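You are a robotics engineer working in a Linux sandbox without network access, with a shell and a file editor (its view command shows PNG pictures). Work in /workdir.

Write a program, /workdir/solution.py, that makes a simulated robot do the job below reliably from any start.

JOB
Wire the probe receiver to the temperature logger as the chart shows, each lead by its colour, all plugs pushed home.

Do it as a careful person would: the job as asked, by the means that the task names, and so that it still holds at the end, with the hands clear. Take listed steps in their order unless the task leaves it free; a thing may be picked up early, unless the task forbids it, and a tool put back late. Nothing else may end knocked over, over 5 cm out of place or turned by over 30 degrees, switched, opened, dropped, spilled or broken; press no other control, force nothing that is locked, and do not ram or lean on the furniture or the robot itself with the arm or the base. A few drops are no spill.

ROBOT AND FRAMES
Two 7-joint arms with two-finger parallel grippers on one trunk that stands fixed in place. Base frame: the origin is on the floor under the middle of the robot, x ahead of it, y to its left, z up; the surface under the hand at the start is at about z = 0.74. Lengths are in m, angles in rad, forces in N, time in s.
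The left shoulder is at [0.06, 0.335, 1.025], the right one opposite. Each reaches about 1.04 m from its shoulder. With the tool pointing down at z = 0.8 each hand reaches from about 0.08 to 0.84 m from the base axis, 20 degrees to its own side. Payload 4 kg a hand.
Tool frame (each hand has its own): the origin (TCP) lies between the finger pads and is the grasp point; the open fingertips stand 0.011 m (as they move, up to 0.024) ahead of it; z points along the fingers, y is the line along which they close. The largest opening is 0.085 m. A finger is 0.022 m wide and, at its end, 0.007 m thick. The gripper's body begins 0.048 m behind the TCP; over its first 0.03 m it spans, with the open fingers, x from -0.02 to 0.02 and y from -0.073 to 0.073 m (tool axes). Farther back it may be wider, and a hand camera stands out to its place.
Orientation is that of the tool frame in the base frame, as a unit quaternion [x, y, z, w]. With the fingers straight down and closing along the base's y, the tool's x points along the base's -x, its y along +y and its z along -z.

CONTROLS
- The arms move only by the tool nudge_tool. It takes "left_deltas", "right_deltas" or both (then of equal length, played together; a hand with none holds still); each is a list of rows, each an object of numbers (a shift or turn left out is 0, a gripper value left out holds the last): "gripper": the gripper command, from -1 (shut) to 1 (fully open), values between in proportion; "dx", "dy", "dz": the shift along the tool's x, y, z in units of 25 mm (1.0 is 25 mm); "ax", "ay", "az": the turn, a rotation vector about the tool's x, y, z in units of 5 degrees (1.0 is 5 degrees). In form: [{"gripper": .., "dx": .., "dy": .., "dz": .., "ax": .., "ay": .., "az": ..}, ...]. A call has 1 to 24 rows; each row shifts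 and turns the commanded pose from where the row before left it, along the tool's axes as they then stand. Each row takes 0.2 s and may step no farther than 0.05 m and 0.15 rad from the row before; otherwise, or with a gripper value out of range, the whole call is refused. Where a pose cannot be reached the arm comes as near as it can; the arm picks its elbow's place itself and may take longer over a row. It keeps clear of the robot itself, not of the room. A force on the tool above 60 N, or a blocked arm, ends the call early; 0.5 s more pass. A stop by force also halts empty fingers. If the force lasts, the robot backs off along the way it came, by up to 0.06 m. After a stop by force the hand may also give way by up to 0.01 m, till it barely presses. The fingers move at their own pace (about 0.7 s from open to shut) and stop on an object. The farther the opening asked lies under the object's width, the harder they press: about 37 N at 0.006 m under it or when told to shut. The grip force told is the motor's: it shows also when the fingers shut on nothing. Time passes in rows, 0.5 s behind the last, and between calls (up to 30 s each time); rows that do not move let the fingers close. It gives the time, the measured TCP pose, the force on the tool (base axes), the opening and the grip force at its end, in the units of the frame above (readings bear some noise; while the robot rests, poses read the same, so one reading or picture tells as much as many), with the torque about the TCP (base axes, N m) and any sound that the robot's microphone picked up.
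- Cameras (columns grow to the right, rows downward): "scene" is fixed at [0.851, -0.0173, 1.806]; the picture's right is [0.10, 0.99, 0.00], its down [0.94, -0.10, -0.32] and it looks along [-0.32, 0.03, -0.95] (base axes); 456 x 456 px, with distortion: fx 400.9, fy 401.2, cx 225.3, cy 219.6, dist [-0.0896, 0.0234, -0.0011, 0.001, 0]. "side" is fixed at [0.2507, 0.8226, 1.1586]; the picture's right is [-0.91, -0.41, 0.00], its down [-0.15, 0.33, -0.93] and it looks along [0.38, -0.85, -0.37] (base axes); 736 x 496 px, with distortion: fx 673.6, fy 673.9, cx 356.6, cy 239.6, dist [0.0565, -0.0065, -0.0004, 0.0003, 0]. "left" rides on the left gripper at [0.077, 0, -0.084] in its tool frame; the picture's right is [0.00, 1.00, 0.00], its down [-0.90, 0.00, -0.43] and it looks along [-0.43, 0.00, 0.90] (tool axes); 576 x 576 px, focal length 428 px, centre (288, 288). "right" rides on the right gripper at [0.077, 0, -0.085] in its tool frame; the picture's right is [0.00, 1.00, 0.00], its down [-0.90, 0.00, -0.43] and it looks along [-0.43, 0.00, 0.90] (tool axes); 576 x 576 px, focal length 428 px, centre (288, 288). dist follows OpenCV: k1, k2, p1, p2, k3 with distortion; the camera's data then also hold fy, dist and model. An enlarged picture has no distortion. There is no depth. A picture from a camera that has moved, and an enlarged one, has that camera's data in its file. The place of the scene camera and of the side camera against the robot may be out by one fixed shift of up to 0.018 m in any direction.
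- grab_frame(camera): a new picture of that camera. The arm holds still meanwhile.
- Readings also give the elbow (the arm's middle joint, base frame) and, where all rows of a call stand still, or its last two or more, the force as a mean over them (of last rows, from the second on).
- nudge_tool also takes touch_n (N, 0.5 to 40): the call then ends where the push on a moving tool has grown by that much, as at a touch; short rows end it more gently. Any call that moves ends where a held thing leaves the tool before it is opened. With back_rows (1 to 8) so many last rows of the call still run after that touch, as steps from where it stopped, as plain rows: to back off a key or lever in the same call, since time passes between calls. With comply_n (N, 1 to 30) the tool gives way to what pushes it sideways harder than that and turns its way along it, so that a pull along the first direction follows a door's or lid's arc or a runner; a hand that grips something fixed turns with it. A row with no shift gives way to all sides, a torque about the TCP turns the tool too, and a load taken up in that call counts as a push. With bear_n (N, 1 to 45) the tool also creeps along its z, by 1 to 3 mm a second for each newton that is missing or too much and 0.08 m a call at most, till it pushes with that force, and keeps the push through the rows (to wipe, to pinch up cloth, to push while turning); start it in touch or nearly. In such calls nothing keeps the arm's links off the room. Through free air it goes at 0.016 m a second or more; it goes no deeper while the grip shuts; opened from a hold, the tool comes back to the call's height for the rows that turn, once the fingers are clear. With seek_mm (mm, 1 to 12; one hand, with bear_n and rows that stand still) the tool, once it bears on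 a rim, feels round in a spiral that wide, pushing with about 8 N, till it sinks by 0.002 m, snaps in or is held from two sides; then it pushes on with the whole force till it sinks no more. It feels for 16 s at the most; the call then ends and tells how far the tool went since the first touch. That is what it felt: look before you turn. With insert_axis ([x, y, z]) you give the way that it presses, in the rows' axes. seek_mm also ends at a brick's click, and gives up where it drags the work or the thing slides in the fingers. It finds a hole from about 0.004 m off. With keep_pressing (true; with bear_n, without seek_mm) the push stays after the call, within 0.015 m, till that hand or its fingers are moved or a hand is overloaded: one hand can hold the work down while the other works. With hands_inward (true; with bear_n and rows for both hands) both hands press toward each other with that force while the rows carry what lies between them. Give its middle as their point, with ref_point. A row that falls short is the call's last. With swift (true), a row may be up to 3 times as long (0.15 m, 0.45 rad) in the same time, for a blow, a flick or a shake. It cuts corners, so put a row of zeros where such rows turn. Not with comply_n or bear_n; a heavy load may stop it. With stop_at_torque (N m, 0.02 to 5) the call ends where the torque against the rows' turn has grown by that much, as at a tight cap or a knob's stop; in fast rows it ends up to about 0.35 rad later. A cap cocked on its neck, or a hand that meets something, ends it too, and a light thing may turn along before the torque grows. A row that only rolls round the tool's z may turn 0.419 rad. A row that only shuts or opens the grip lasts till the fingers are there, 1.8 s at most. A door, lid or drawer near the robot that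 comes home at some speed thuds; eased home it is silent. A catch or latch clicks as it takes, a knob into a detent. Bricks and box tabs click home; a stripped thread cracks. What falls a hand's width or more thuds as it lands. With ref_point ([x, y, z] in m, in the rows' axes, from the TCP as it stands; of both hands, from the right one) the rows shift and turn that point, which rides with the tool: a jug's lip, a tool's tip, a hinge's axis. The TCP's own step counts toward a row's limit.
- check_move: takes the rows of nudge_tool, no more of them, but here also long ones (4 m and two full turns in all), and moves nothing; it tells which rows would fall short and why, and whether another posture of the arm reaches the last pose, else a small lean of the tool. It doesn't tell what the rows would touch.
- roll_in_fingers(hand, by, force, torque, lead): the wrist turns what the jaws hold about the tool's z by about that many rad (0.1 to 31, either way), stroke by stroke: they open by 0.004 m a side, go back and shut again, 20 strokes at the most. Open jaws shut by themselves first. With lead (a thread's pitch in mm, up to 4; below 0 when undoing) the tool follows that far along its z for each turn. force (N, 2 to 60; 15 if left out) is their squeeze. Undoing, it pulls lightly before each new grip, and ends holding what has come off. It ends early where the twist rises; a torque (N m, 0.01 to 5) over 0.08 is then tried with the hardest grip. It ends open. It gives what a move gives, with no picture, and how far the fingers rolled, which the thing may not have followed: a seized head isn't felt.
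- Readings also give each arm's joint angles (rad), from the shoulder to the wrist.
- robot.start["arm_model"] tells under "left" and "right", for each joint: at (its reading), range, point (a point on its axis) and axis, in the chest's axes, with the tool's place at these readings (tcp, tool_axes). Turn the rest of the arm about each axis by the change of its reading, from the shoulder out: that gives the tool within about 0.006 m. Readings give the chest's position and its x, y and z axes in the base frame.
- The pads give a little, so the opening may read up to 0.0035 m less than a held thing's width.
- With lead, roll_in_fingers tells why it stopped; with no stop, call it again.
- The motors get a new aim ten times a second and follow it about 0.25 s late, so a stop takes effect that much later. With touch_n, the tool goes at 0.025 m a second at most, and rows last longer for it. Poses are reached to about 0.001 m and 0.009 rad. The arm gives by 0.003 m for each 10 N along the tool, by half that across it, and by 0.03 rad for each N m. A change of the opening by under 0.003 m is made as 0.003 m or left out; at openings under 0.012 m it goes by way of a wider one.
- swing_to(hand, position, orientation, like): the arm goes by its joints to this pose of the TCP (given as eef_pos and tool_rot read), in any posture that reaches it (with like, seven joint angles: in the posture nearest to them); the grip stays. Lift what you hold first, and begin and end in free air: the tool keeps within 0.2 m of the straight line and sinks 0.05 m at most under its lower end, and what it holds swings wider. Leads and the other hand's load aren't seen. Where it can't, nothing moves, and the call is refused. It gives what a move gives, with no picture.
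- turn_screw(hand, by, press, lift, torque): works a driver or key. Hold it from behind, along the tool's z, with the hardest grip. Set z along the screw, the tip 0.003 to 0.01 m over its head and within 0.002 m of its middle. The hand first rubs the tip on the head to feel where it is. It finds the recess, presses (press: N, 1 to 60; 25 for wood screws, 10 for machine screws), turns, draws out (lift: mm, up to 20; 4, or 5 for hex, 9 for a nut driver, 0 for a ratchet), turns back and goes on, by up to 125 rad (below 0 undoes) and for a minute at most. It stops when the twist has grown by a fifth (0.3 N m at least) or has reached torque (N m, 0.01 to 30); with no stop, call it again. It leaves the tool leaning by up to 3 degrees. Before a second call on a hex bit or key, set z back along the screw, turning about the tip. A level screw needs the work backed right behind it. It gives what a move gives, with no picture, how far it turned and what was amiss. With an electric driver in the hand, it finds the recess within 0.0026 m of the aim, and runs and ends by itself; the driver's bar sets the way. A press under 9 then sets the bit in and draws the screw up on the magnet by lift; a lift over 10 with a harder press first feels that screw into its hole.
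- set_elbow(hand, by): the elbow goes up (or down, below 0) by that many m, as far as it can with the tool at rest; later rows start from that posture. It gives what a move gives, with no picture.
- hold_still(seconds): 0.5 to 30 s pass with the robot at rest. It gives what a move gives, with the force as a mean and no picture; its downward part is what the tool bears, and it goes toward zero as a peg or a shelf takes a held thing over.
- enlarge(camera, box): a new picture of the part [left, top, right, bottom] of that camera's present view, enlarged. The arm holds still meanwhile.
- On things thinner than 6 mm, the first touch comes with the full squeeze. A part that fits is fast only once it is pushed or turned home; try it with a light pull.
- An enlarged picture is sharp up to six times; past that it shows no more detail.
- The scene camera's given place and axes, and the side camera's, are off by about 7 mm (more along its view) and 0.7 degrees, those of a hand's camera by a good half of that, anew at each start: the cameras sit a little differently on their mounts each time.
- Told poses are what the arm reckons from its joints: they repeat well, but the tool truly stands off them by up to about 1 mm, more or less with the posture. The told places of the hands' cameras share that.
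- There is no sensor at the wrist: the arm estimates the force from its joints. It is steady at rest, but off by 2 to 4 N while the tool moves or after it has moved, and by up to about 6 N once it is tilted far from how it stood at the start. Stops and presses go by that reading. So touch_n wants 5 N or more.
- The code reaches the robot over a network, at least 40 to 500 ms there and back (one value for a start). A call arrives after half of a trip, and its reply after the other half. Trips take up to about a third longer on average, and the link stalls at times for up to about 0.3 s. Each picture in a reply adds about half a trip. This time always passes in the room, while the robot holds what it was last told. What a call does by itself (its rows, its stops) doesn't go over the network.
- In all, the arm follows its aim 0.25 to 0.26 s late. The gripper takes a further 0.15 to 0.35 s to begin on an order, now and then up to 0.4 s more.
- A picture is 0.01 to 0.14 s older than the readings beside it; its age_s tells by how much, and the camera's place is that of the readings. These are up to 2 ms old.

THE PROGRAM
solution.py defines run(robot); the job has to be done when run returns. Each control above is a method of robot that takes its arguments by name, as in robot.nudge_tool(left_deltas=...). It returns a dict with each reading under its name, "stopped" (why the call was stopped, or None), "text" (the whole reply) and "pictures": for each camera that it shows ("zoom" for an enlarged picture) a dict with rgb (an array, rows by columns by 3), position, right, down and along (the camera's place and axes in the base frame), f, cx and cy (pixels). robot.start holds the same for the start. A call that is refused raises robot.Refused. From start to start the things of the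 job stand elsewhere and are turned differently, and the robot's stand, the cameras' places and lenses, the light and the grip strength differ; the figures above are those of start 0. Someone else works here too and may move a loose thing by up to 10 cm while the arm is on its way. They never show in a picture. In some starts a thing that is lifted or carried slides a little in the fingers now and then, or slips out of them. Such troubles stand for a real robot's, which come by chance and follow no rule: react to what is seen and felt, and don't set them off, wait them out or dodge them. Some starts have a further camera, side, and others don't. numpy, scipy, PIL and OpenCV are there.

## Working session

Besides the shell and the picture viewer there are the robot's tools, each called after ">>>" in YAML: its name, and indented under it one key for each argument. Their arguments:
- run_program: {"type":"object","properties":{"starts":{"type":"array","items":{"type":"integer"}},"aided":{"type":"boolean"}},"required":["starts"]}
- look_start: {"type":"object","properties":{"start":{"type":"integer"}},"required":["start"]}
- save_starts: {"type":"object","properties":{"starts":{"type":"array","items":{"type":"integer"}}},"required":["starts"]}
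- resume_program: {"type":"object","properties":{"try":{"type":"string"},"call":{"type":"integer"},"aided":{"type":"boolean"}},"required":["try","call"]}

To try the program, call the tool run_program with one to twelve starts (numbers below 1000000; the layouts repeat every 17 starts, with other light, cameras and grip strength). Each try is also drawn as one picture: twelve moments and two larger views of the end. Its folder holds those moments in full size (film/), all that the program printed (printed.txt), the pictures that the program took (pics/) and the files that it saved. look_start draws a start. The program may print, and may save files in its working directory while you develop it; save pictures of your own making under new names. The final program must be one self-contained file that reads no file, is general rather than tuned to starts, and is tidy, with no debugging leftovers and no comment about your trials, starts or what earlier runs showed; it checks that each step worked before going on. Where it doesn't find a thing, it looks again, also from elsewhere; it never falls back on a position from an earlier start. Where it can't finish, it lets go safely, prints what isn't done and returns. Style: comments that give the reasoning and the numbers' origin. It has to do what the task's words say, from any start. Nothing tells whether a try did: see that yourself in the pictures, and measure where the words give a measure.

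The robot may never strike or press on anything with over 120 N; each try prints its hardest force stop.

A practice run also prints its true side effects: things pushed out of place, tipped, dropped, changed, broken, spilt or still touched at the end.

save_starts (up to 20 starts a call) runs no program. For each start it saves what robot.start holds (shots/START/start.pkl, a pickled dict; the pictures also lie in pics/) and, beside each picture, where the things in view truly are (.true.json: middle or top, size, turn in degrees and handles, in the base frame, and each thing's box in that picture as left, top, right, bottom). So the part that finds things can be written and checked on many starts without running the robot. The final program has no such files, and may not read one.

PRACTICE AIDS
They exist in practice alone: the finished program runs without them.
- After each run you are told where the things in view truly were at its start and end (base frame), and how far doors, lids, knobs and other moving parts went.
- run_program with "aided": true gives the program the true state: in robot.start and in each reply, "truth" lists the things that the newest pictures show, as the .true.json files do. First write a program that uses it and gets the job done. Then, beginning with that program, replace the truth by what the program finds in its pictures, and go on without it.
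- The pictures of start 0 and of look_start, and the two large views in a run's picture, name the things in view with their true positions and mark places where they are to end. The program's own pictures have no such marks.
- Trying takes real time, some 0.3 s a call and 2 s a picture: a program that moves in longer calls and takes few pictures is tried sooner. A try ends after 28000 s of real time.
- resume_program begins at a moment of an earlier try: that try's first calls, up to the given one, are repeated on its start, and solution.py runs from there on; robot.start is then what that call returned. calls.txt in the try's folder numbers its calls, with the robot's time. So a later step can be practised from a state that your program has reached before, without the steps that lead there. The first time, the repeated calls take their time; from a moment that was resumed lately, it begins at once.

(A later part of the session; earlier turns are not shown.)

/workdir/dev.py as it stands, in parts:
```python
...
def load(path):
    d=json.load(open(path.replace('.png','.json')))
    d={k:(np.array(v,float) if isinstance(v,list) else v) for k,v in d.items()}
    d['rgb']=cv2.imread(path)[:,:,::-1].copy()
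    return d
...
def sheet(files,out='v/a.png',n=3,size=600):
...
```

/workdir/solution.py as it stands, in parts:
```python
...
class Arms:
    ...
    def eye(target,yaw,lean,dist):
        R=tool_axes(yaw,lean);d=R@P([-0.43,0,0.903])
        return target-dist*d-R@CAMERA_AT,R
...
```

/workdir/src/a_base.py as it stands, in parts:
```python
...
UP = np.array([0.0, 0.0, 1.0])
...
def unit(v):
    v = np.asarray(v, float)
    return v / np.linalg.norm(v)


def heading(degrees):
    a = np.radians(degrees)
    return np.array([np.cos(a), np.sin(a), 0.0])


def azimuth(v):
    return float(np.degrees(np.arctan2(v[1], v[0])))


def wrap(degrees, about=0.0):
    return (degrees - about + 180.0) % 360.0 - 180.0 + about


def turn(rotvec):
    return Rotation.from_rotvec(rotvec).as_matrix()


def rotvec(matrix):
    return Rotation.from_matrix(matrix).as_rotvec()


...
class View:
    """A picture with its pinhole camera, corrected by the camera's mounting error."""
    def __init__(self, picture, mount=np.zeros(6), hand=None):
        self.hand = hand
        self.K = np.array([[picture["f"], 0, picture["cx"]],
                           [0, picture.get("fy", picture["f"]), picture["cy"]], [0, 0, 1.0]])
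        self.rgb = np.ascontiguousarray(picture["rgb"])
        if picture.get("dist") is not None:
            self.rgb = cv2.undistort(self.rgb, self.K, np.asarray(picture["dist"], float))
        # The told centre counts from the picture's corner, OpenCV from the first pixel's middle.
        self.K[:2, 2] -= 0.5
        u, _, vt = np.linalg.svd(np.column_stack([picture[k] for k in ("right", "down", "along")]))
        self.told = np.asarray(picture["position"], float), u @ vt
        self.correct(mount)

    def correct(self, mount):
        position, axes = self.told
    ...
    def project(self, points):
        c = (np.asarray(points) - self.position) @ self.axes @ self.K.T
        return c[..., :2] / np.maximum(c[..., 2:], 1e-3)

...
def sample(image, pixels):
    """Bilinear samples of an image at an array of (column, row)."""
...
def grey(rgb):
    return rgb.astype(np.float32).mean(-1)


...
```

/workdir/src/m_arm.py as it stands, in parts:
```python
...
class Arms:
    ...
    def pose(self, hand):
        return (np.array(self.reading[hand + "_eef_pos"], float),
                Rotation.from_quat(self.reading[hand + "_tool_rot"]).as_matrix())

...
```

```bash
cd /workdir && cat > src/d_plugs.py <<'EOF'


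# ---------------------------------------------------------------- colours

# Hue of each lead and the tolerance round it, in degrees; the warm ones lie close together.
HUES = {"red": (2, 10), "orange": (20, 9), "yellow": (44, 10),
        "green": (130, 25), "blue": (221, 18), "purple": (271, 20)}


def balanced(rgb):
    """The picture without its colour cast, taking the pale and nearly grey pixels for grey."""
    pixels = rgb[::4, ::4].reshape(-1, 3).astype(np.float32)
    pale = pixels[(pixels.min(1) > 45) & (pixels.min(1) > 0.68 * pixels.max(1))]
    cast = np.median(pale / pale.mean(1, keepdims=True), 0) if len(pale) > 200 else np.ones(3)
    return (rgb / cast).astype(np.float32)


def likeness(rgb, colour):
    """0 to 1 for each pixel: how much it looks like that lead's plastic."""
    rgb = np.asarray(rgb, np.float32)
    hue, saturation, value = cv2.cvtColor(rgb.reshape(-1, 1, 3), cv2.COLOR_RGB2HSV).reshape(-1, 3).T
    vivid = np.clip((saturation * value / (value + 12) - 0.18) / 0.17, 0, 1)
    if colour == "white":
        like = (1 - vivid) * np.clip((value - 35) / 25, 0, 1)
    elif colour is None:
        like = vivid
    else:
        like = vivid * np.clip(3 - 2.5 * abs(wrap(hue - HUES[colour][0])) / HUES[colour][1], 0, 1)
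    return like.reshape(rgb.shape[:-1])


# ---------------------------------------------------------------- plugs

# A plug along its axis, from the body's middle: half sizes of the body, and (place, radius) of the ends
# of the black boot and of the pin.
BODY = np.array([0.007, 0.007, 0.014])
ROUNDING = 0.0025
BOOT = np.array([[-0.014, 0.0042], [-0.022, 0.0028]])
PIN = np.array([[0.014, 0.002], [0.028, 0.002]])


class Plug:
    """The middle of a plug's body and its axes; the third axis points along the pin."""

    def __init__(self, centre, axes, score=0.0):
        self.centre, self.axes, self.score = np.asarray(centre, float), axes, score

    @classmethod
    def along(cls, centre, axis, face):
        axis = unit(axis)
        face = unit(face - axis * (face @ axis))
        return cls(centre, np.column_stack([face, np.cross(axis, face), axis]))

    @property
    def axis(self):
        return self.axes[:, 2]

    @property
    def tip(self):
        return self.centre + PIN[1, 0] * self.axis

    def into(self, pose):
        return Plug(pose[1].T @ (self.centre - pose[0]), pose[1].T @ self.axes, self.score)

    def out_of(self, pose):
        return Plug(pose[0] + pose[1] @ self.centre, pose[1] @ self.axes, self.score)


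def plug_skeleton():
    """Points on the lines that the plug's outline keeps a radius from: place, line, side, radius, part."""
    e, inner, rows = np.eye(3), BODY - ROUNDING, []
    for k in range(3):
        for i in (-1, 1):
            for j in (-1, 1):
                side = i * e[k - 1] + j * e[k - 2]
                for t in np.linspace(-0.9, 0.9, 7 if k == 2 else 4):
                    rows.append(((side + t * e[k]) * inner, e[k], side, ROUNDING, "body"))
    for part, ends, shares in (("boot", BOOT, (0.25, 0.45, 0.65, 0.85)), ("pin", PIN, (0.15, 0.35, 0.55, 0.75))):
        for t in shares:
            place, radius = ends[0] + t * (ends[1] - ends[0])
            rows += [(place * e[2], sign * e[2], 0 * e[2], radius, part) for sign in (-1, 1)]
    return [np.array(column) for column in zip(*rows)]


SKELETON = plug_skeleton()


def outline(eye):
    """The visible outline for a camera at `eye` in the plug's frame: points, outward normals and parts."""
    place, line, side, radius, part = SKELETON
    normal = np.cross(line, place - eye)
    normal /= np.linalg.norm(normal, axis=1, keepdims=True)
    normal *= np.where((normal * side).sum(1) < 0, -1, 1)[:, None]
    point = place + radius[:, None] * normal
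    body = part == "body"
    keep = (normal * side).min(1) > -1e-9
    # The body hides what lies behind it, and the pin or boot that points at the camera hides some of its edge.
    spans = np.sort([(s * BODY - point) / (eye - point + 1e-12) for s in (-1, 1)], 0)
    hidden = (spans[0].max(1) < spans[1].min(1)) & (spans[1].min(1) > 0)
    toward, across = unit([eye[0], eye[1], 0]), unit([-eye[1], eye[0], 0])
    girth = np.where(point[:, 2] > 0, PIN[0, 1], BOOT[0, 1]) + 0.0005
    covered = (abs(point @ across) < girth) & (point[:, 2] * np.sign(eye[2]) > 0) & (abs(eye[2]) > BODY[2])
    keep &= np.where(body, ~covered | (line[:, 2] > 0), ~hidden)
    point, normal, part = list(point[keep]), list(normal[keep]), list(part[keep])
    extras = [(np.array([0, 0, PIN[1, 0] - 0.0003]), "pin")] * 2 if eye[2] > -0.8 * np.linalg.norm(eye) else []
    if eye[2] < -BODY[2]:
        extras += [(BOOT[0, 0] * UP + BOOT[0, 1] * unit(toward + s * across), "boot") for s in (-0.4, 0, 0.4)]
    for p, name in extras:
        ray = unit(p - eye)
        point.append(p), normal.append(unit(UP - ray * ray[2])), part.append(name)
    return np.array(point), np.array(normal), np.array(part)


def edge_profiles(view, plug, colour, reach):
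    """How strong an edge of the right kind lies at each offset across each point of the outline."""
    point, normal, part = outline(plug.axes.T @ (view.position - plug.centre))
    point, normal = point @ plug.axes.T, normal @ plug.axes.T
    pixel = np.linalg.norm(plug.centre - view.position) / view.K[0, 0]
    step = max(pixel / 2, reach / 14)
    count = int(np.ceil(reach / step))
    offsets = step * np.arange(-count - 4, count + 5)
    along = np.cross(normal, unit(plug.centre - view.position))
    lines = plug.centre + point[:, None] + offsets[:, None] * normal[:, None]
    pixels = view.project(lines + np.array([-5e-4, 0, 5e-4])[:, None, None, None] * along[:, None])
    rgb = sample(view.image(step / pixel), pixels).mean(0)
    inner, outer = rgb[:, :-8], rgb[:, 8:]
    edge = np.linalg.norm(rgb[:, 6:-2] - rgb[:, 2:-6], axis=-1) / (np.maximum(inner, outer).max(-1) + 25)
    like = likeness(rgb, colour)
    fits = like[:, :-8] * (1 if colour == "white" else 1 - 0.9 * like[:, 8:])
    black = np.clip(2 - 3 * inner.max(-1) / (outer.max(-1) + 1), 0, 1)
    edge *= np.select([part[:, None] == "body", part[:, None] == "boot"], [fits, black], 1.0)
    inside = ((pixels[1, :, count + 4] > 2) & (pixels[1, :, count + 4] < view.size - 3)).all(1)
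    return point, normal, part, offsets[4:-4], edge * inside[:, None], pixel


def fit_plug(views, guess, colour, shifts, turns, reaches=(3, 2.2, 1.6, 1.2, 0.9, 0.7, 0.5, 0.4)):
    """Pulls the plug's outline onto the edges in the views, in ever narrower bands (mm).

    Each row of `shifts` and `turns` is a direction divided by how far the guess may be off along or about it.
    The score is the share of the outline that ends on an edge.
    """
    plug = Plug(guess.centre, guess.axes)
    prior = np.zeros((6, 6))
    prior[:3, :3], prior[3:, 3:] = shifts.T @ shifts, turns.T @ turns
    for reach in np.array(reaches) / 1000:
        matrix = prior.copy()
        vector = prior @ np.r_[guess.centre - plug.centre, rotvec(guess.axes @ plug.axes.T)]
        for view in views:
            point, normal, _, offsets, edge, pixel = edge_profiles(view, plug, colour, 2 * reach)
            width = max(reach, pixel)
            pull = edge ** 3 * np.exp(-0.5 * (offsets / width) ** 2) + 1e-12
            offset = pull @ offsets / pull.sum(1)
            strength = pull.max(1) ** (1 / 3)
            weight = strength ** 2 / (strength ** 2 + FAINT ** 2) / (1 + (2 * offset / width) ** 2)
            weight /= max(0.4 * width, 0.5 * pixel) ** 2
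            slope = np.column_stack([normal, np.cross(point, normal)])
            matrix += slope.T @ (weight[:, None] * slope)
            vector += slope.T @ (weight * offset)
        change = np.linalg.solve(matrix, vector)
        plug = Plug(plug.centre + change[:3], turn(change[3:]) @ plug.axes)
    shares = []
    for view in views:
        *_, part, offsets, edge, pixel = edge_profiles(view, plug, colour, 0.0002)
        share = edge.max(1) ** 2 / (edge.max(1) ** 2 + FAINT ** 2)
        shares.append(np.average(share, weights=np.where(part == "pin", 0.4, 1.0)))
    plug.score = float(np.mean(shares))
    return plug


FAINT = 0.08  # a relative step in colour that is just clear of the pictures' grain
EOF
python - <<'EOF'
s=open('/workdir/src/a_base.py').read()
s=s.replace("""        self.correct(mount)

    def correct""","""        self.size = np.array(self.rgb.shape[1::-1])
        self.blurred = {}
        self.correct(mount)

    def image(self, step=0.5):
        \"\"\"The colour-balanced picture, smoothed for sampling every `step` pixels.\"\"\"
        level = max(0, int(round(2 * np.log2(2 * step))))
        if level not in self.blurred:
            self.blurred[level] = cv2.GaussianBlur(balanced(self.rgb), (0, 0), 0.5 * 2 ** (level / 2))
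        return self.blurred[level]

    def correct""")
open('/workdir/src/a_base.py','w').write(s)
EOF
cat >> dev.py <<'EOF'
def srcs(*names):
    import os
    return ''.join(open('src/'+f).read() for f in sorted(os.listdir('src')) if f[0] in names)
def overlay(view,plug,outline,half=0.04,size=400):
    c=view.project(plug.centre);r=half*view.K[0,0]/np.linalg.norm(plug.centre-view.position);s=size/2/r
    M=np.array([[s,0,size/2-s*c[0]],[0,s,size/2-s*c[1]]])
    im=cv2.warpAffine(view.rgb[:,:,::-1],M,(size,size),flags=cv2.INTER_CUBIC)
    im=(255*(im/255)**0.7).astype(np.uint8)
    P,N,part=outline(plug.axes.T@(view.position-plug.centre))
    for p,k in zip(view.project(plug.centre+P@plug.axes.T),part):
        q=M@np.r_[p,1];cv2.circle(im,tuple((q*16).astype(int)),20,dict(body=(0,255,0),boot=(0,255,255),pin=(255,0,255))[k],-1,cv2.LINE_AA,4)
    cv2.putText(im,'%.2f'%plug.score,(4,16),0,0.5,(0,255,255),1,cv2.LINE_AA)
    return im
EOF
cat > t3.py <<'EOF'
from dev import *
import time
exec(srcs('a','b','d'))
np.set_printoptions(precision=4,suppress=True,linewidth=200)
ML=np.r_[np.array([-1.7,-.1,-4.3])/1000,np.radians([-.51,-.23,.2])];MR=np.r_[np.array([-1.5,.7,4.5])/1000,np.radians([.35,-.16,-.03])]
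p='runs/007_start0/pics/'
V=lambda f,m:View(load(f),m)
ims=[]
I=np.eye(3)
for fs in (['030_left','033_left'],['035_left'],['038_zoom']):
    vs=[V(p+f+'.png',ML) for f in fs];res=[]
    t=time.time()
    for yaw in (0,30,60):
        g=Plug.along([0.431,-0.016,0.833] if len(fs)>1 else [0.431,-0.017,0.832],-UP,heading(yaw))
        r=fit_plug(vs,g,'red',I/0.01,I/0.3);res.append(r)
        print(fs,yaw,r.centre,r.axis,'tilt',np.degrees(np.arccos(-r.axis[2])).round(1),azimuth(r.axes[:,0])%90,r.score)
    print(time.time()-t)
    r=max(res,key=lambda r:r.score)
    ims+=[overlay(v,r,outline,0.035,500) for v in vs]
v=V(p+'043_right.png',MR)
r=fit_plug([v],Plug.along([0.396,-0.099,0.888],-UP,heading(0)),'red',I/0.01,I/0.3);print(r.centre,r.axis);ims.append(overlay(v,r,outline,0.035,500))
v=V(p+'043_right.png',MR)
r=fit_plug([v],Plug.along([0.43,-0.017,0.832],-UP,heading(45)),'red',I/0.01,I/0.3);print(r.centre,r.axis);ims.append(overlay(v,r,outline,0.035,500))
sheet(ims,n=3,size=500)
EOF
python t3.py
```

```text
['030_left', '033_left'] 0 [ 0.4301 -0.0186  0.8322] [ 0.0752 -0.0955 -0.9926] tilt 7.0 64.19600403884778 0.9826934346739127
['030_left', '033_left'] 30 [ 0.4302 -0.02    0.832 ] [ 0.0748 -0.0772 -0.9942] tilt 6.2 30.432182122137686 0.9824969794373122
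['030_left', '033_left'] 60 [ 0.4301 -0.0193  0.8321] [ 0.0756 -0.0892 -0.9931] tilt 6.7 61.83548135000999 0.9828763702998354
0.0917046070098877
['035_left'] 0 [ 0.4299 -0.0214  0.8312] [ 0.0765 -0.0648 -0.995 ] tilt 5.8 56.550864119273044 0.9864386128527778
['035_left'] 30 [ 0.43   -0.0221  0.8309] [ 0.077  -0.056  -0.9955] tilt 5.5 50.907230208877294 0.9862042692851047
['035_left'] 60 [ 0.43   -0.0217  0.8311] [ 0.0779 -0.0618 -0.995 ] tilt 5.7 54.529427062256445 0.9864006924385925
0.060608625411987305
['038_zoom'] 0 [ 0.4295 -0.0047  0.8355] [ 0.0117 -0.3632 -0.9317] tilt 21.3 82.90436964537018 0.6963571177560393
['038_zoom'] 30 [ 0.43   -0.0221  0.8308] [-0.0121 -0.0652 -0.9978] tilt 3.8 49.028176151126644 0.8963586729095905
['038_zoom'] 60 [ 0.4299 -0.0216  0.831 ] [-0.0086 -0.0753 -0.9971] tilt 4.3 53.42228090384169 0.903751171393586
0.08693385124206543
[ 0.4004 -0.0988  0.8902] [-0.1571  0.0118 -0.9875]
[ 0.4347 -0.0146  0.8314] [-0.0749 -0.1602 -0.9842]
```

View /workdir/v/a.png

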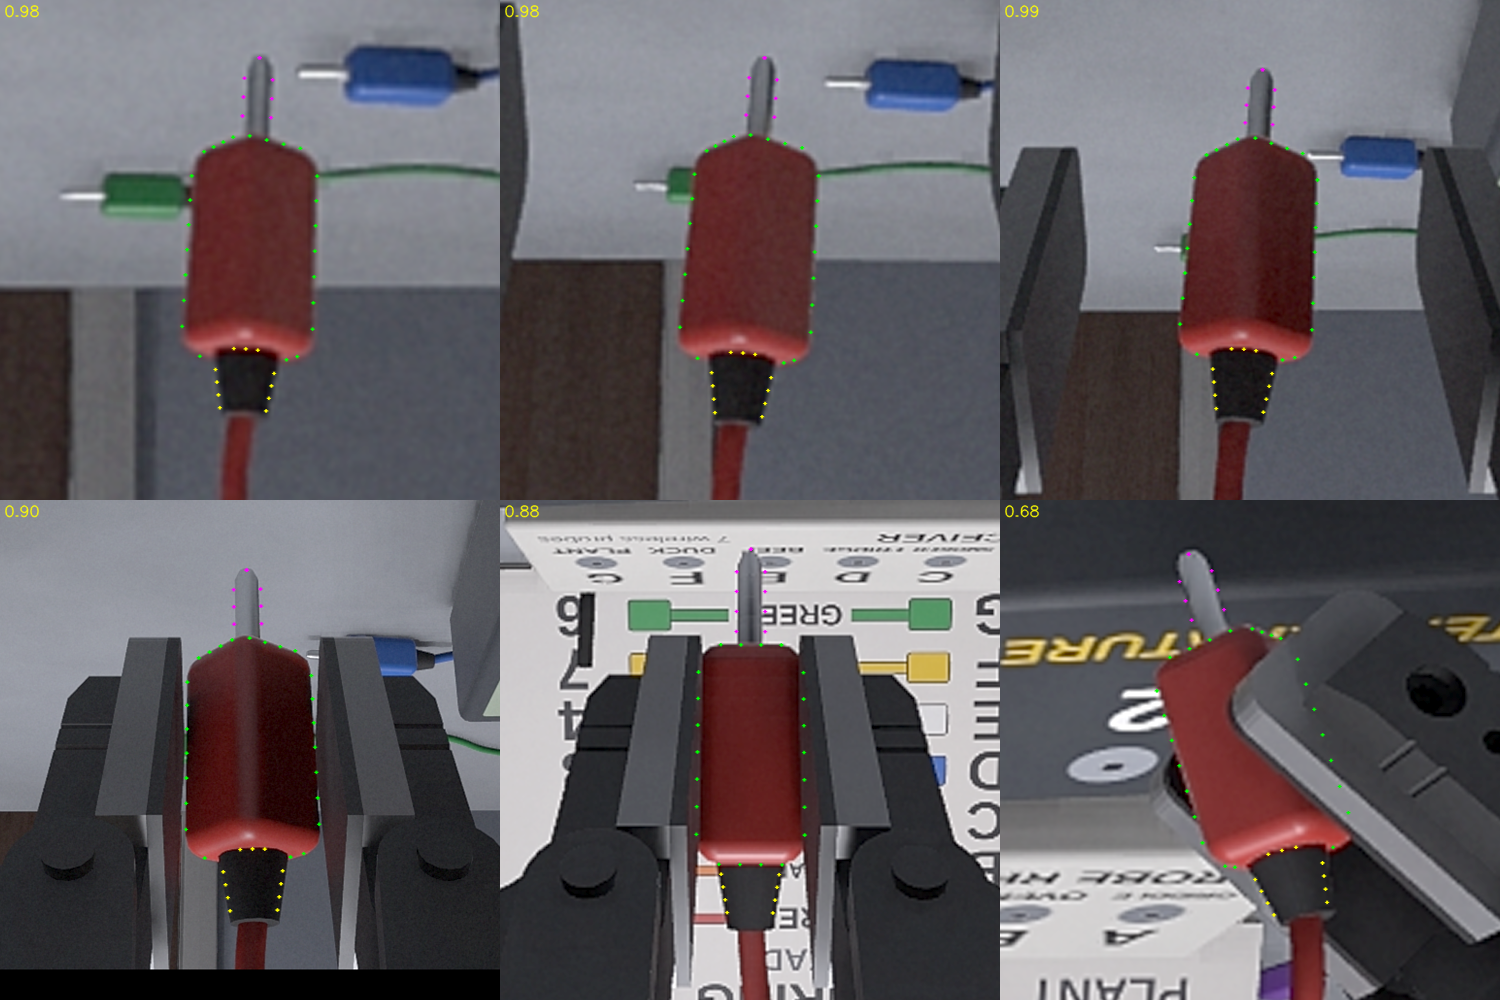

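```bash
cd /workdir && python - <<'EOF'
from dev import *
fs=[]
for S in (0,1,2,3,5,9,12,15):
    r=[f for f in sorted(glob.glob(f'runs/009_start{S}/pics/*_right.png'))]
    fs.append(r[2])
sheet(fs,n=4,size=440)
EOF
```

```text
(no output)
```

View /workdir/v/a.png

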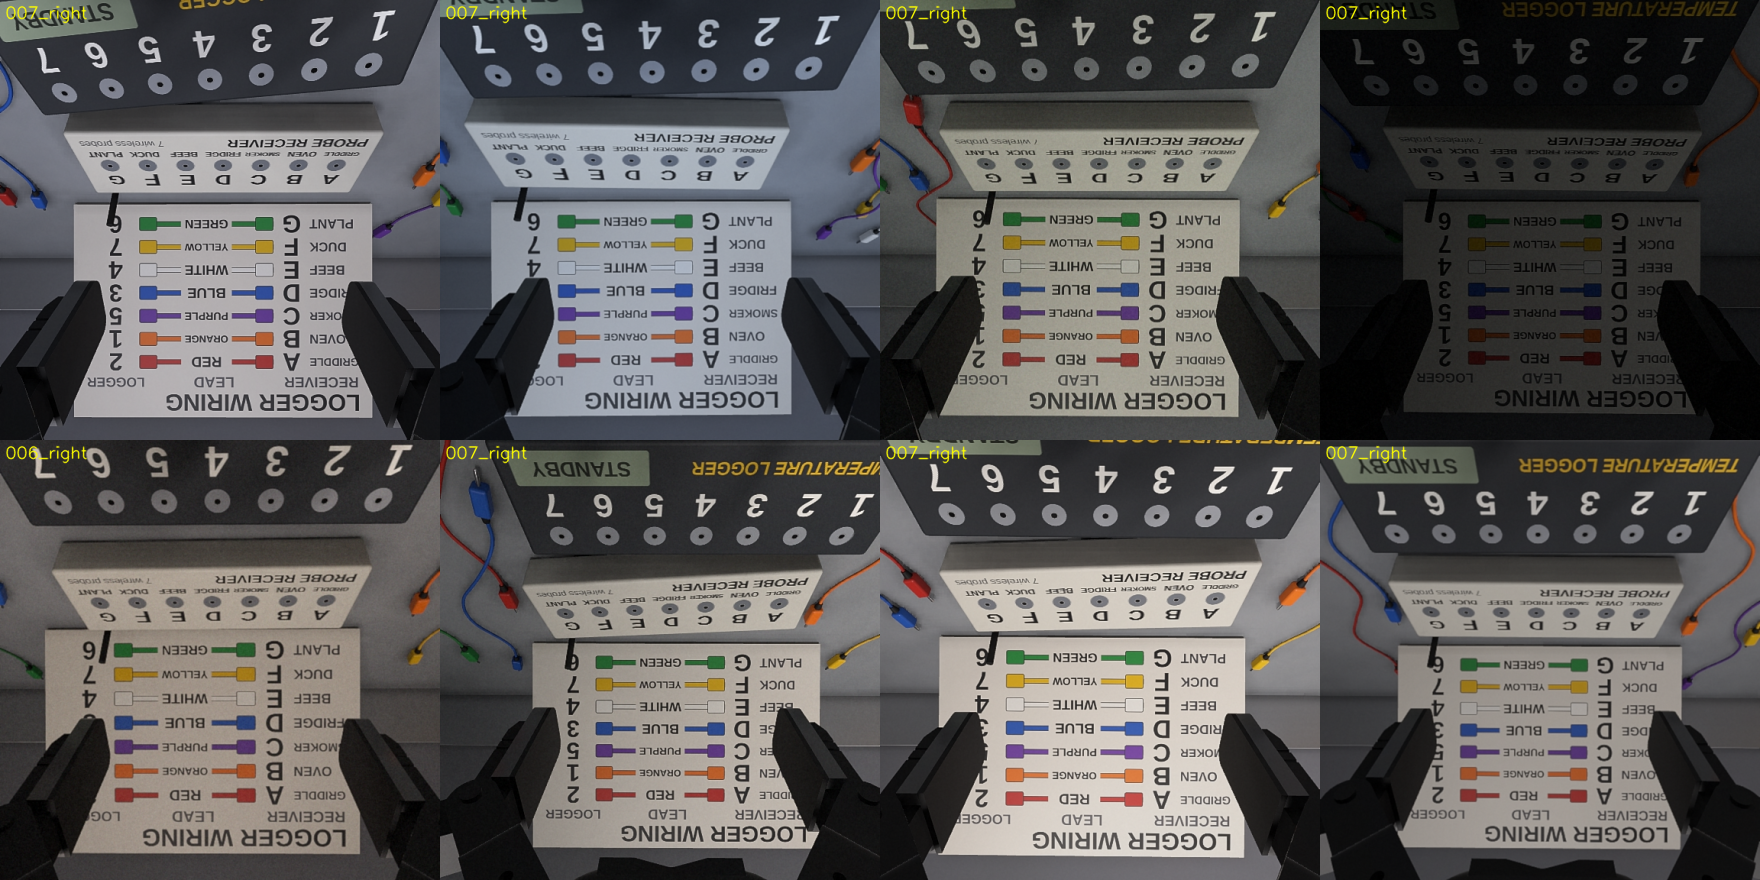

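```bash
cd /workdir && python - <<'EOF'
from dev import *
for S in (0,1,2,3,5,9,12,15):
    r=[f for f in sorted(glob.glob(f'runs/009_start{S}/pics/*.png')) if 'left' in f or 'right' in f]
    print(S,[(f.split('/')[-1][4],int(np.median(cv2.imread(f))),int(np.percentile(cv2.imread(f),97))) for f in r])
sheet([f for f in sorted(glob.glob(f'runs/009_start3/pics/*.png')) if 'left' in f or 'right' in f][1:13],n=6,size=300)
EOF
```

```text
0 [('l', 104, 169), ('r', 120, 191), ('l', 109, 172), ('r', 108, 170), ('r', 97, 189), ('r', 60, 187), ('r', 100, 165), ('r', 122, 183), ('r', 94, 164), ('l', 105, 169), ('l', 100, 155), ('l', 103, 189), ('l', 71, 186), ('l', 110, 162)]
1 [('l', 134, 197), ('r', 108, 184), ('l', 131, 181), ('r', 110, 183), ('r', 92, 185), ('r', 74, 210), ('r', 108, 179), ('r', 121, 194), ('r', 92, 177), ('l', 128, 208), ('l', 125, 202), ('l', 118, 196), ('l', 84, 197), ('l', 84, 197)]
2 [('l', 85, 148), ('r', 92, 177), ('l', 106, 161), ('r', 90, 167), ('r', 79, 167), ('r', 58, 175), ('r', 77, 136), ('r', 99, 162), ('r', 72, 143), ('l', 78, 141), ('l', 81, 136), ('l', 83, 156), ('l', 52, 158), ('l', 98, 155)]
3 [('l', 132, 176), ('r', 23, 54), ('l', 137, 176), ('r', 22, 48), ('r', 20, 53), ('r', 9, 53), ('r', 22, 43), ('r', 25, 45), ('r', 19, 37), ('l', 105, 171), ('l', 105, 176), ('l', 101, 189), ('l', 66, 194), ('l', 136, 191)]
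5 [('l', 86, 139), ('r', 85, 153), ('l', 91, 135), ('r', 96, 158), ('r', 85, 166), ('r', 58, 156), ('r', 82, 142), ('r', 98, 154), ('r', 82, 156), ('l', 85, 138), ('l', 82, 145), ('l', 79, 150), ('l', 50, 151), ('l', 89, 139)]
9 [('l', 134, 190), ('r', 78, 171), ('l', 133, 192), ('r', 90, 180), ('r', 78, 186), ('r', 52, 181), ('r', 89, 159), ('r', 90, 160), ('r', 71, 119), ('l', 120, 189), ('l', 110, 173), ('l', 98, 169), ('l', 62, 188), ('l', 120, 184)]
12 [('l', 140, 224), ('r', 95, 197), ('l', 145, 172), ('r', 126, 221), ('r', 113, 220), ('r', 70, 225), ('r', 113, 186), ('r', 115, 193), ('r', 100, 229), ('l', 130, 203), ('l', 121, 197), ('l', 117, 219), ('l', 74, 237), ('l', 148, 194)]
15 [('l', 92, 131), ('r', 82, 144), ('l', 92, 122), ('r', 83, 142), ('r', 77, 163), ('r', 50, 149), ('r', 79, 128), ('r', 93, 145), ('r', 73, 145), ('l', 87, 138), ('l', 84, 139), ('l', 71, 133), ('l', 50, 153), ('l', 104, 132)]
```

View /workdir/v/a.png

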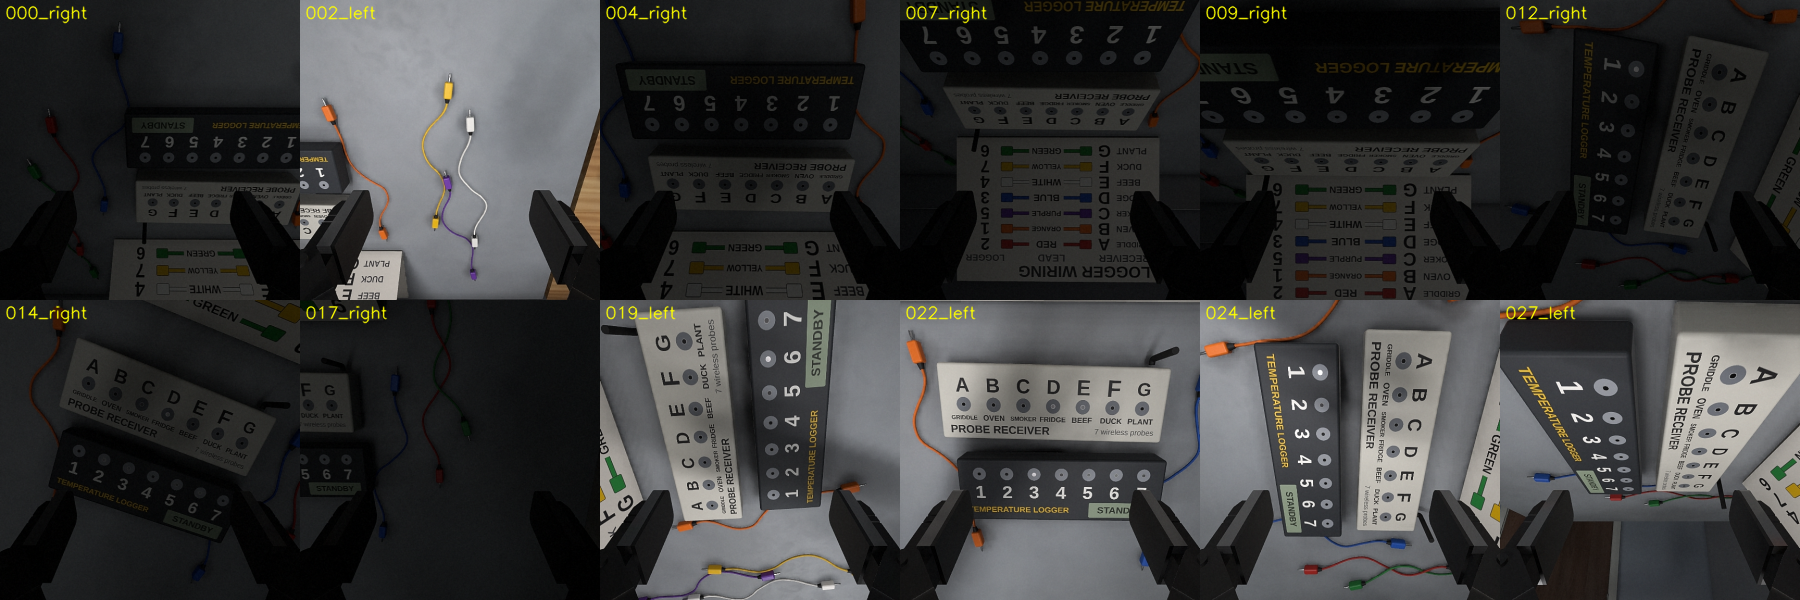

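>>> save_starts:
  starts: [17,18,19,20,21,22,23,24,25,26,27,28,29,30,31,32,33,34,35,36]

```text
shots/17: start.pkl, pics/000_scene.true.json, pics/000_right.true.json, pics/000_left.true.json, pics/000_side.true.json
shots/18: start.pkl, pics/000_scene.true.json, pics/000_right.true.json, pics/000_left.true.json, pics/000_side.true.json
shots/19: start.pkl, pics/000_scene.true.json, pics/000_right.true.json, pics/000_left.true.json, pics/000_side.true.json
shots/20: start.pkl, pics/000_scene.true.json, pics/000_right.true.json, pics/000_left.true.json, pics/000_side.true.json
shots/21: start.pkl, pics/000_scene.true.json, pics/000_right.true.json, pics/000_left.true.json, pics/000_side.true.json
shots/22: start.pkl, pics/000_scene.true.json, pics/000_right.true.json, pics/000_left.true.json, pics/000_side.true.json
shots/23: start.pkl, pics/000_scene.true.json, pics/000_right.true.json, pics/000_left.true.json, pics/000_side.true.json
shots/24: start.pkl, pics/000_scene.true.json, pics/000_right.true.json, pics/000_left.true.json, pics/000_side.true.json
shots/25: start.pkl, pics/000_scene.true.json, pics/000_right.true.json, pics/000_left.true.json, pics/000_side.true.json
shots/26: start.pkl, pics/000_scene.true.json, pics/000_right.true.json, pics/000_left.true.json, pics/000_side.true.json
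shots/27: start.pkl, pics/000_scene.true.json, pics/000_right.true.json, pics/000_left.true.json, pics/000_side.true.json
shots/28: start.pkl, pics/000_scene.true.json, pics/000_right.true.json, pics/000_left.true.json, pics/000_side.true.json
shots/29: start.pkl, pics/000_scene.true.json, pics/000_right.true.json, pics/000_left.true.json, pics/000_side.true.json
shots/30: start.pkl, pics/000_scene.true.json, pics/000_right.true.json, pics/000_left.true.json, pics/000_side.true.json
shots/31: start.pkl, pics/000_scene.true.json, pics/000_right.true.json, pics/000_left.true.json, pics/000_side.true.json
shots/32: start.pkl, pics/000_scene.true.json, pics/000_right.true.json, pics/000_left.true.json, pics/000_side.true.json
shots/33: start.pkl, pics/000_scene.true.json, pics/000_right.true.json, pics/000_left.true.json, pics/000_side.true.json
shots/34: start.pkl, pics/000_scene.true.json, pics/000_right.true.json, pics/000_left.true.json, pics/000_side.true.json
shots/35: start.pkl, pics/000_scene.true.json, pics/000_right.true.json, pics/000_left.true.json, pics/000_side.true.json
shots/36: start.pkl, pics/000_scene.true.json, pics/000_right.true.json, pics/000_left.true.json, pics/000_side.true.json
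```

>>> save_starts:
  starts: [37,38,39,40,41,42,43,44,45,46,47,48,49,50,51,52,53,54,55,56]

```text
shots/37: start.pkl, pics/000_scene.true.json, pics/000_right.true.json, pics/000_left.true.json, pics/000_side.true.json
shots/38: start.pkl, pics/000_scene.true.json, pics/000_right.true.json, pics/000_left.true.json, pics/000_side.true.json
shots/39: start.pkl, pics/000_scene.true.json, pics/000_right.true.json, pics/000_left.true.json, pics/000_side.true.json
shots/40: start.pkl, pics/000_scene.true.json, pics/000_right.true.json, pics/000_left.true.json, pics/000_side.true.json
shots/41: start.pkl, pics/000_scene.true.json, pics/000_right.true.json, pics/000_left.true.json, pics/000_side.true.json
shots/42: start.pkl, pics/000_scene.true.json, pics/000_right.true.json, pics/000_left.true.json, pics/000_side.true.json
shots/43: start.pkl, pics/000_scene.true.json, pics/000_right.true.json, pics/000_left.true.json, pics/000_side.true.json
shots/44: start.pkl, pics/000_scene.true.json, pics/000_right.true.json, pics/000_left.true.json, pics/000_side.true.json
shots/45: start.pkl, pics/000_scene.true.json, pics/000_right.true.json, pics/000_left.true.json, pics/000_side.true.json
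shots/46: start.pkl, pics/000_scene.true.json, pics/000_right.true.json, pics/000_left.true.json, pics/000_side.true.json
shots/47: start.pkl, pics/000_scene.true.json, pics/000_right.true.json, pics/000_left.true.json, pics/000_side.true.json
shots/48: start.pkl, pics/000_scene.true.json, pics/000_right.true.json, pics/000_left.true.json, pics/000_side.true.json
shots/49: start.pkl, pics/000_scene.true.json, pics/000_right.true.json, pics/000_left.true.json, pics/000_side.true.json
shots/50: start.pkl, pics/000_scene.true.json, pics/000_right.true.json, pics/000_left.true.json, pics/000_side.true.json
shots/51: start.pkl, pics/000_scene.true.json, pics/000_right.true.json, pics/000_left.true.json, pics/000_side.true.json
shots/52: start.pkl, pics/000_scene.true.json, pics/000_right.true.json, pics/000_left.true.json, pics/000_side.true.json
shots/53: start.pkl, pics/000_scene.true.json, pics/000_right.true.json, pics/000_left.true.json, pics/000_side.true.json
shots/54: start.pkl, pics/000_scene.true.json, pics/000_right.true.json, pics/000_left.true.json, pics/000_side.true.json
shots/55: start.pkl, pics/000_scene.true.json, pics/000_right.true.json, pics/000_left.true.json, pics/000_side.true.json
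shots/56: start.pkl, pics/000_scene.true.json, pics/000_right.true.json, pics/000_left.true.json, pics/000_side.true.json
```

```bash
cd /workdir && python - <<'EOF'
from dev import *
rows=[]
for s in range(57):
  d=pickle.load(open(f'shots/{s}/start.pkl','rb'))
  if abs(d['left_joint angles'][0])>1 or d['left_joint angles'][6]<1.5 or abs(d['right_joint angles'][0])>1 or d['right_joint angles'][6]<1.5: print(s,s%17,np.round(d['left_joint angles'],2),np.round(d['right_joint angles'],2))
  for cam in ('left','right'):
    f=f'shots/{s}/pics/000_{cam}.png';im=cv2.imread(f).astype(np.float32);g=im.mean(-1)
    top=g[:100];noise=1.48*np.median(abs(top-cv2.GaussianBlur(top,(0,0),2)))
    gr=np.hypot(*np.gradient(g));gr2=np.hypot(*np.gradient(cv2.GaussianBlur(g,(0,0),2)))
    px=im[:300].reshape(-1,3);cast=np.median(px/px.mean(1,keepdims=True).clip(1),0)
    j=json.load(open(f.replace('png','json')))
    rows.append((s,cam,np.median(g[:300]),np.percentile(g,99),noise/np.median(top)*100,np.percentile(gr,99.5)/np.percentile(gr2,99.5),cast[2]/cast[0],j['f'],'dist' in j))
A=np.array([r[2:8] for r in rows],float)
print(np.percentile(A,[0,3,10,50,90,97,100],axis=0).round(2), any(r[8] for r in rows))
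pick=[]
for k,sg in ((0,1),(0,-1),(2,-1),(3,1),(4,1),(4,-1)):
    for i in np.argsort(sg*A[:,k])[:3]:
        r=rows[i];im=cv2.imread(f'shots/{r[0]}/pics/000_{r[1]}.png');cv2.putText(im,f'{r[0]}{r[1]} k{k}',(5,30),0,1,(0,255,255),2);pick.append(im)
sheet(pick,n=6,size=320)
EOF
```

```text
1 1 [ 2.34 -0.79  1.39  1.58  0.78  1.69  2.24] [ 0.13  0.6  -0.57  1.21  0.32  1.42  2.47]
9 9 [ 0.66  0.54  1.26  1.58 -0.52  1.4  -2.49] [ 0.09  0.34 -0.58  1.37  0.18  1.48  2.48]
20 3 [ 0.28  0.48  0.57  1.4  -0.26  1.34 -2.84] [ 0.1   0.32 -0.54  1.36  0.16  1.51  2.52]
21 4 [ 0.18  0.6   0.78  1.33 -0.42  1.38 -2.54] [ 0.16  0.4  -0.55  1.43  0.21  1.37  2.43]
28 11 [ 2.4  -0.83  1.44  1.62  0.82  1.64  2.19] [-0.09  0.52 -0.72  1.32  0.34  1.42  2.53]
42 8 [ 2.42 -0.8   1.47  1.57  0.79  1.64  2.21] [-0.38  0.57 -1.09  1.41  0.5   1.46  2.44]
49 15 [ 2.29 -0.41  1.55  1.61  0.41  1.54  2.39] [-0.03  0.55 -0.7   1.29  0.35  1.42  2.5 ]
50 16 [ 2.44 -0.81  1.44  1.54  0.8   1.68  2.21] [-0.36  0.59 -0.93  1.42  0.48  1.37  2.56]
55 4 [ 2.04 -0.72  1.23  1.61  0.69  1.76  2.38] [ 0.02  0.59 -0.67  1.3   0.36  1.38  2.46]
56 5 [ 0.54  0.49  0.91  1.48 -0.39  1.36 -2.75] [-0.06  0.55 -0.74  1.3   0.36  1.42  2.49]
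[[2.3670e+01 5.9330e+01 4.0000e-01 1.9300e+00 7.9000e-01 4.2780e+02]
 [7.1260e+01 1.3846e+02 4.7000e-01 2.0800e+00 8.3000e-01 4.2780e+02]
 [7.9530e+01 1.4627e+02 5.3000e-01 2.3100e+00 8.7000e-01 4.2780e+02]
 [1.0483e+02 1.7067e+02 9.0000e-01 3.1300e+00 9.4000e-01 4.2780e+02]
 [1.2980e+02 2.0000e+02 2.0500e+00 3.9900e+00 1.0400e+00 4.2780e+02]
 [1.3889e+02 2.1072e+02 2.4500e+00 4.4300e+00 1.0700e+00 4.2780e+02]
 [1.5333e+02 2.2900e+02 4.6600e+00 4.6300e+00 1.1800e+00 4.2780e+02]] False
```

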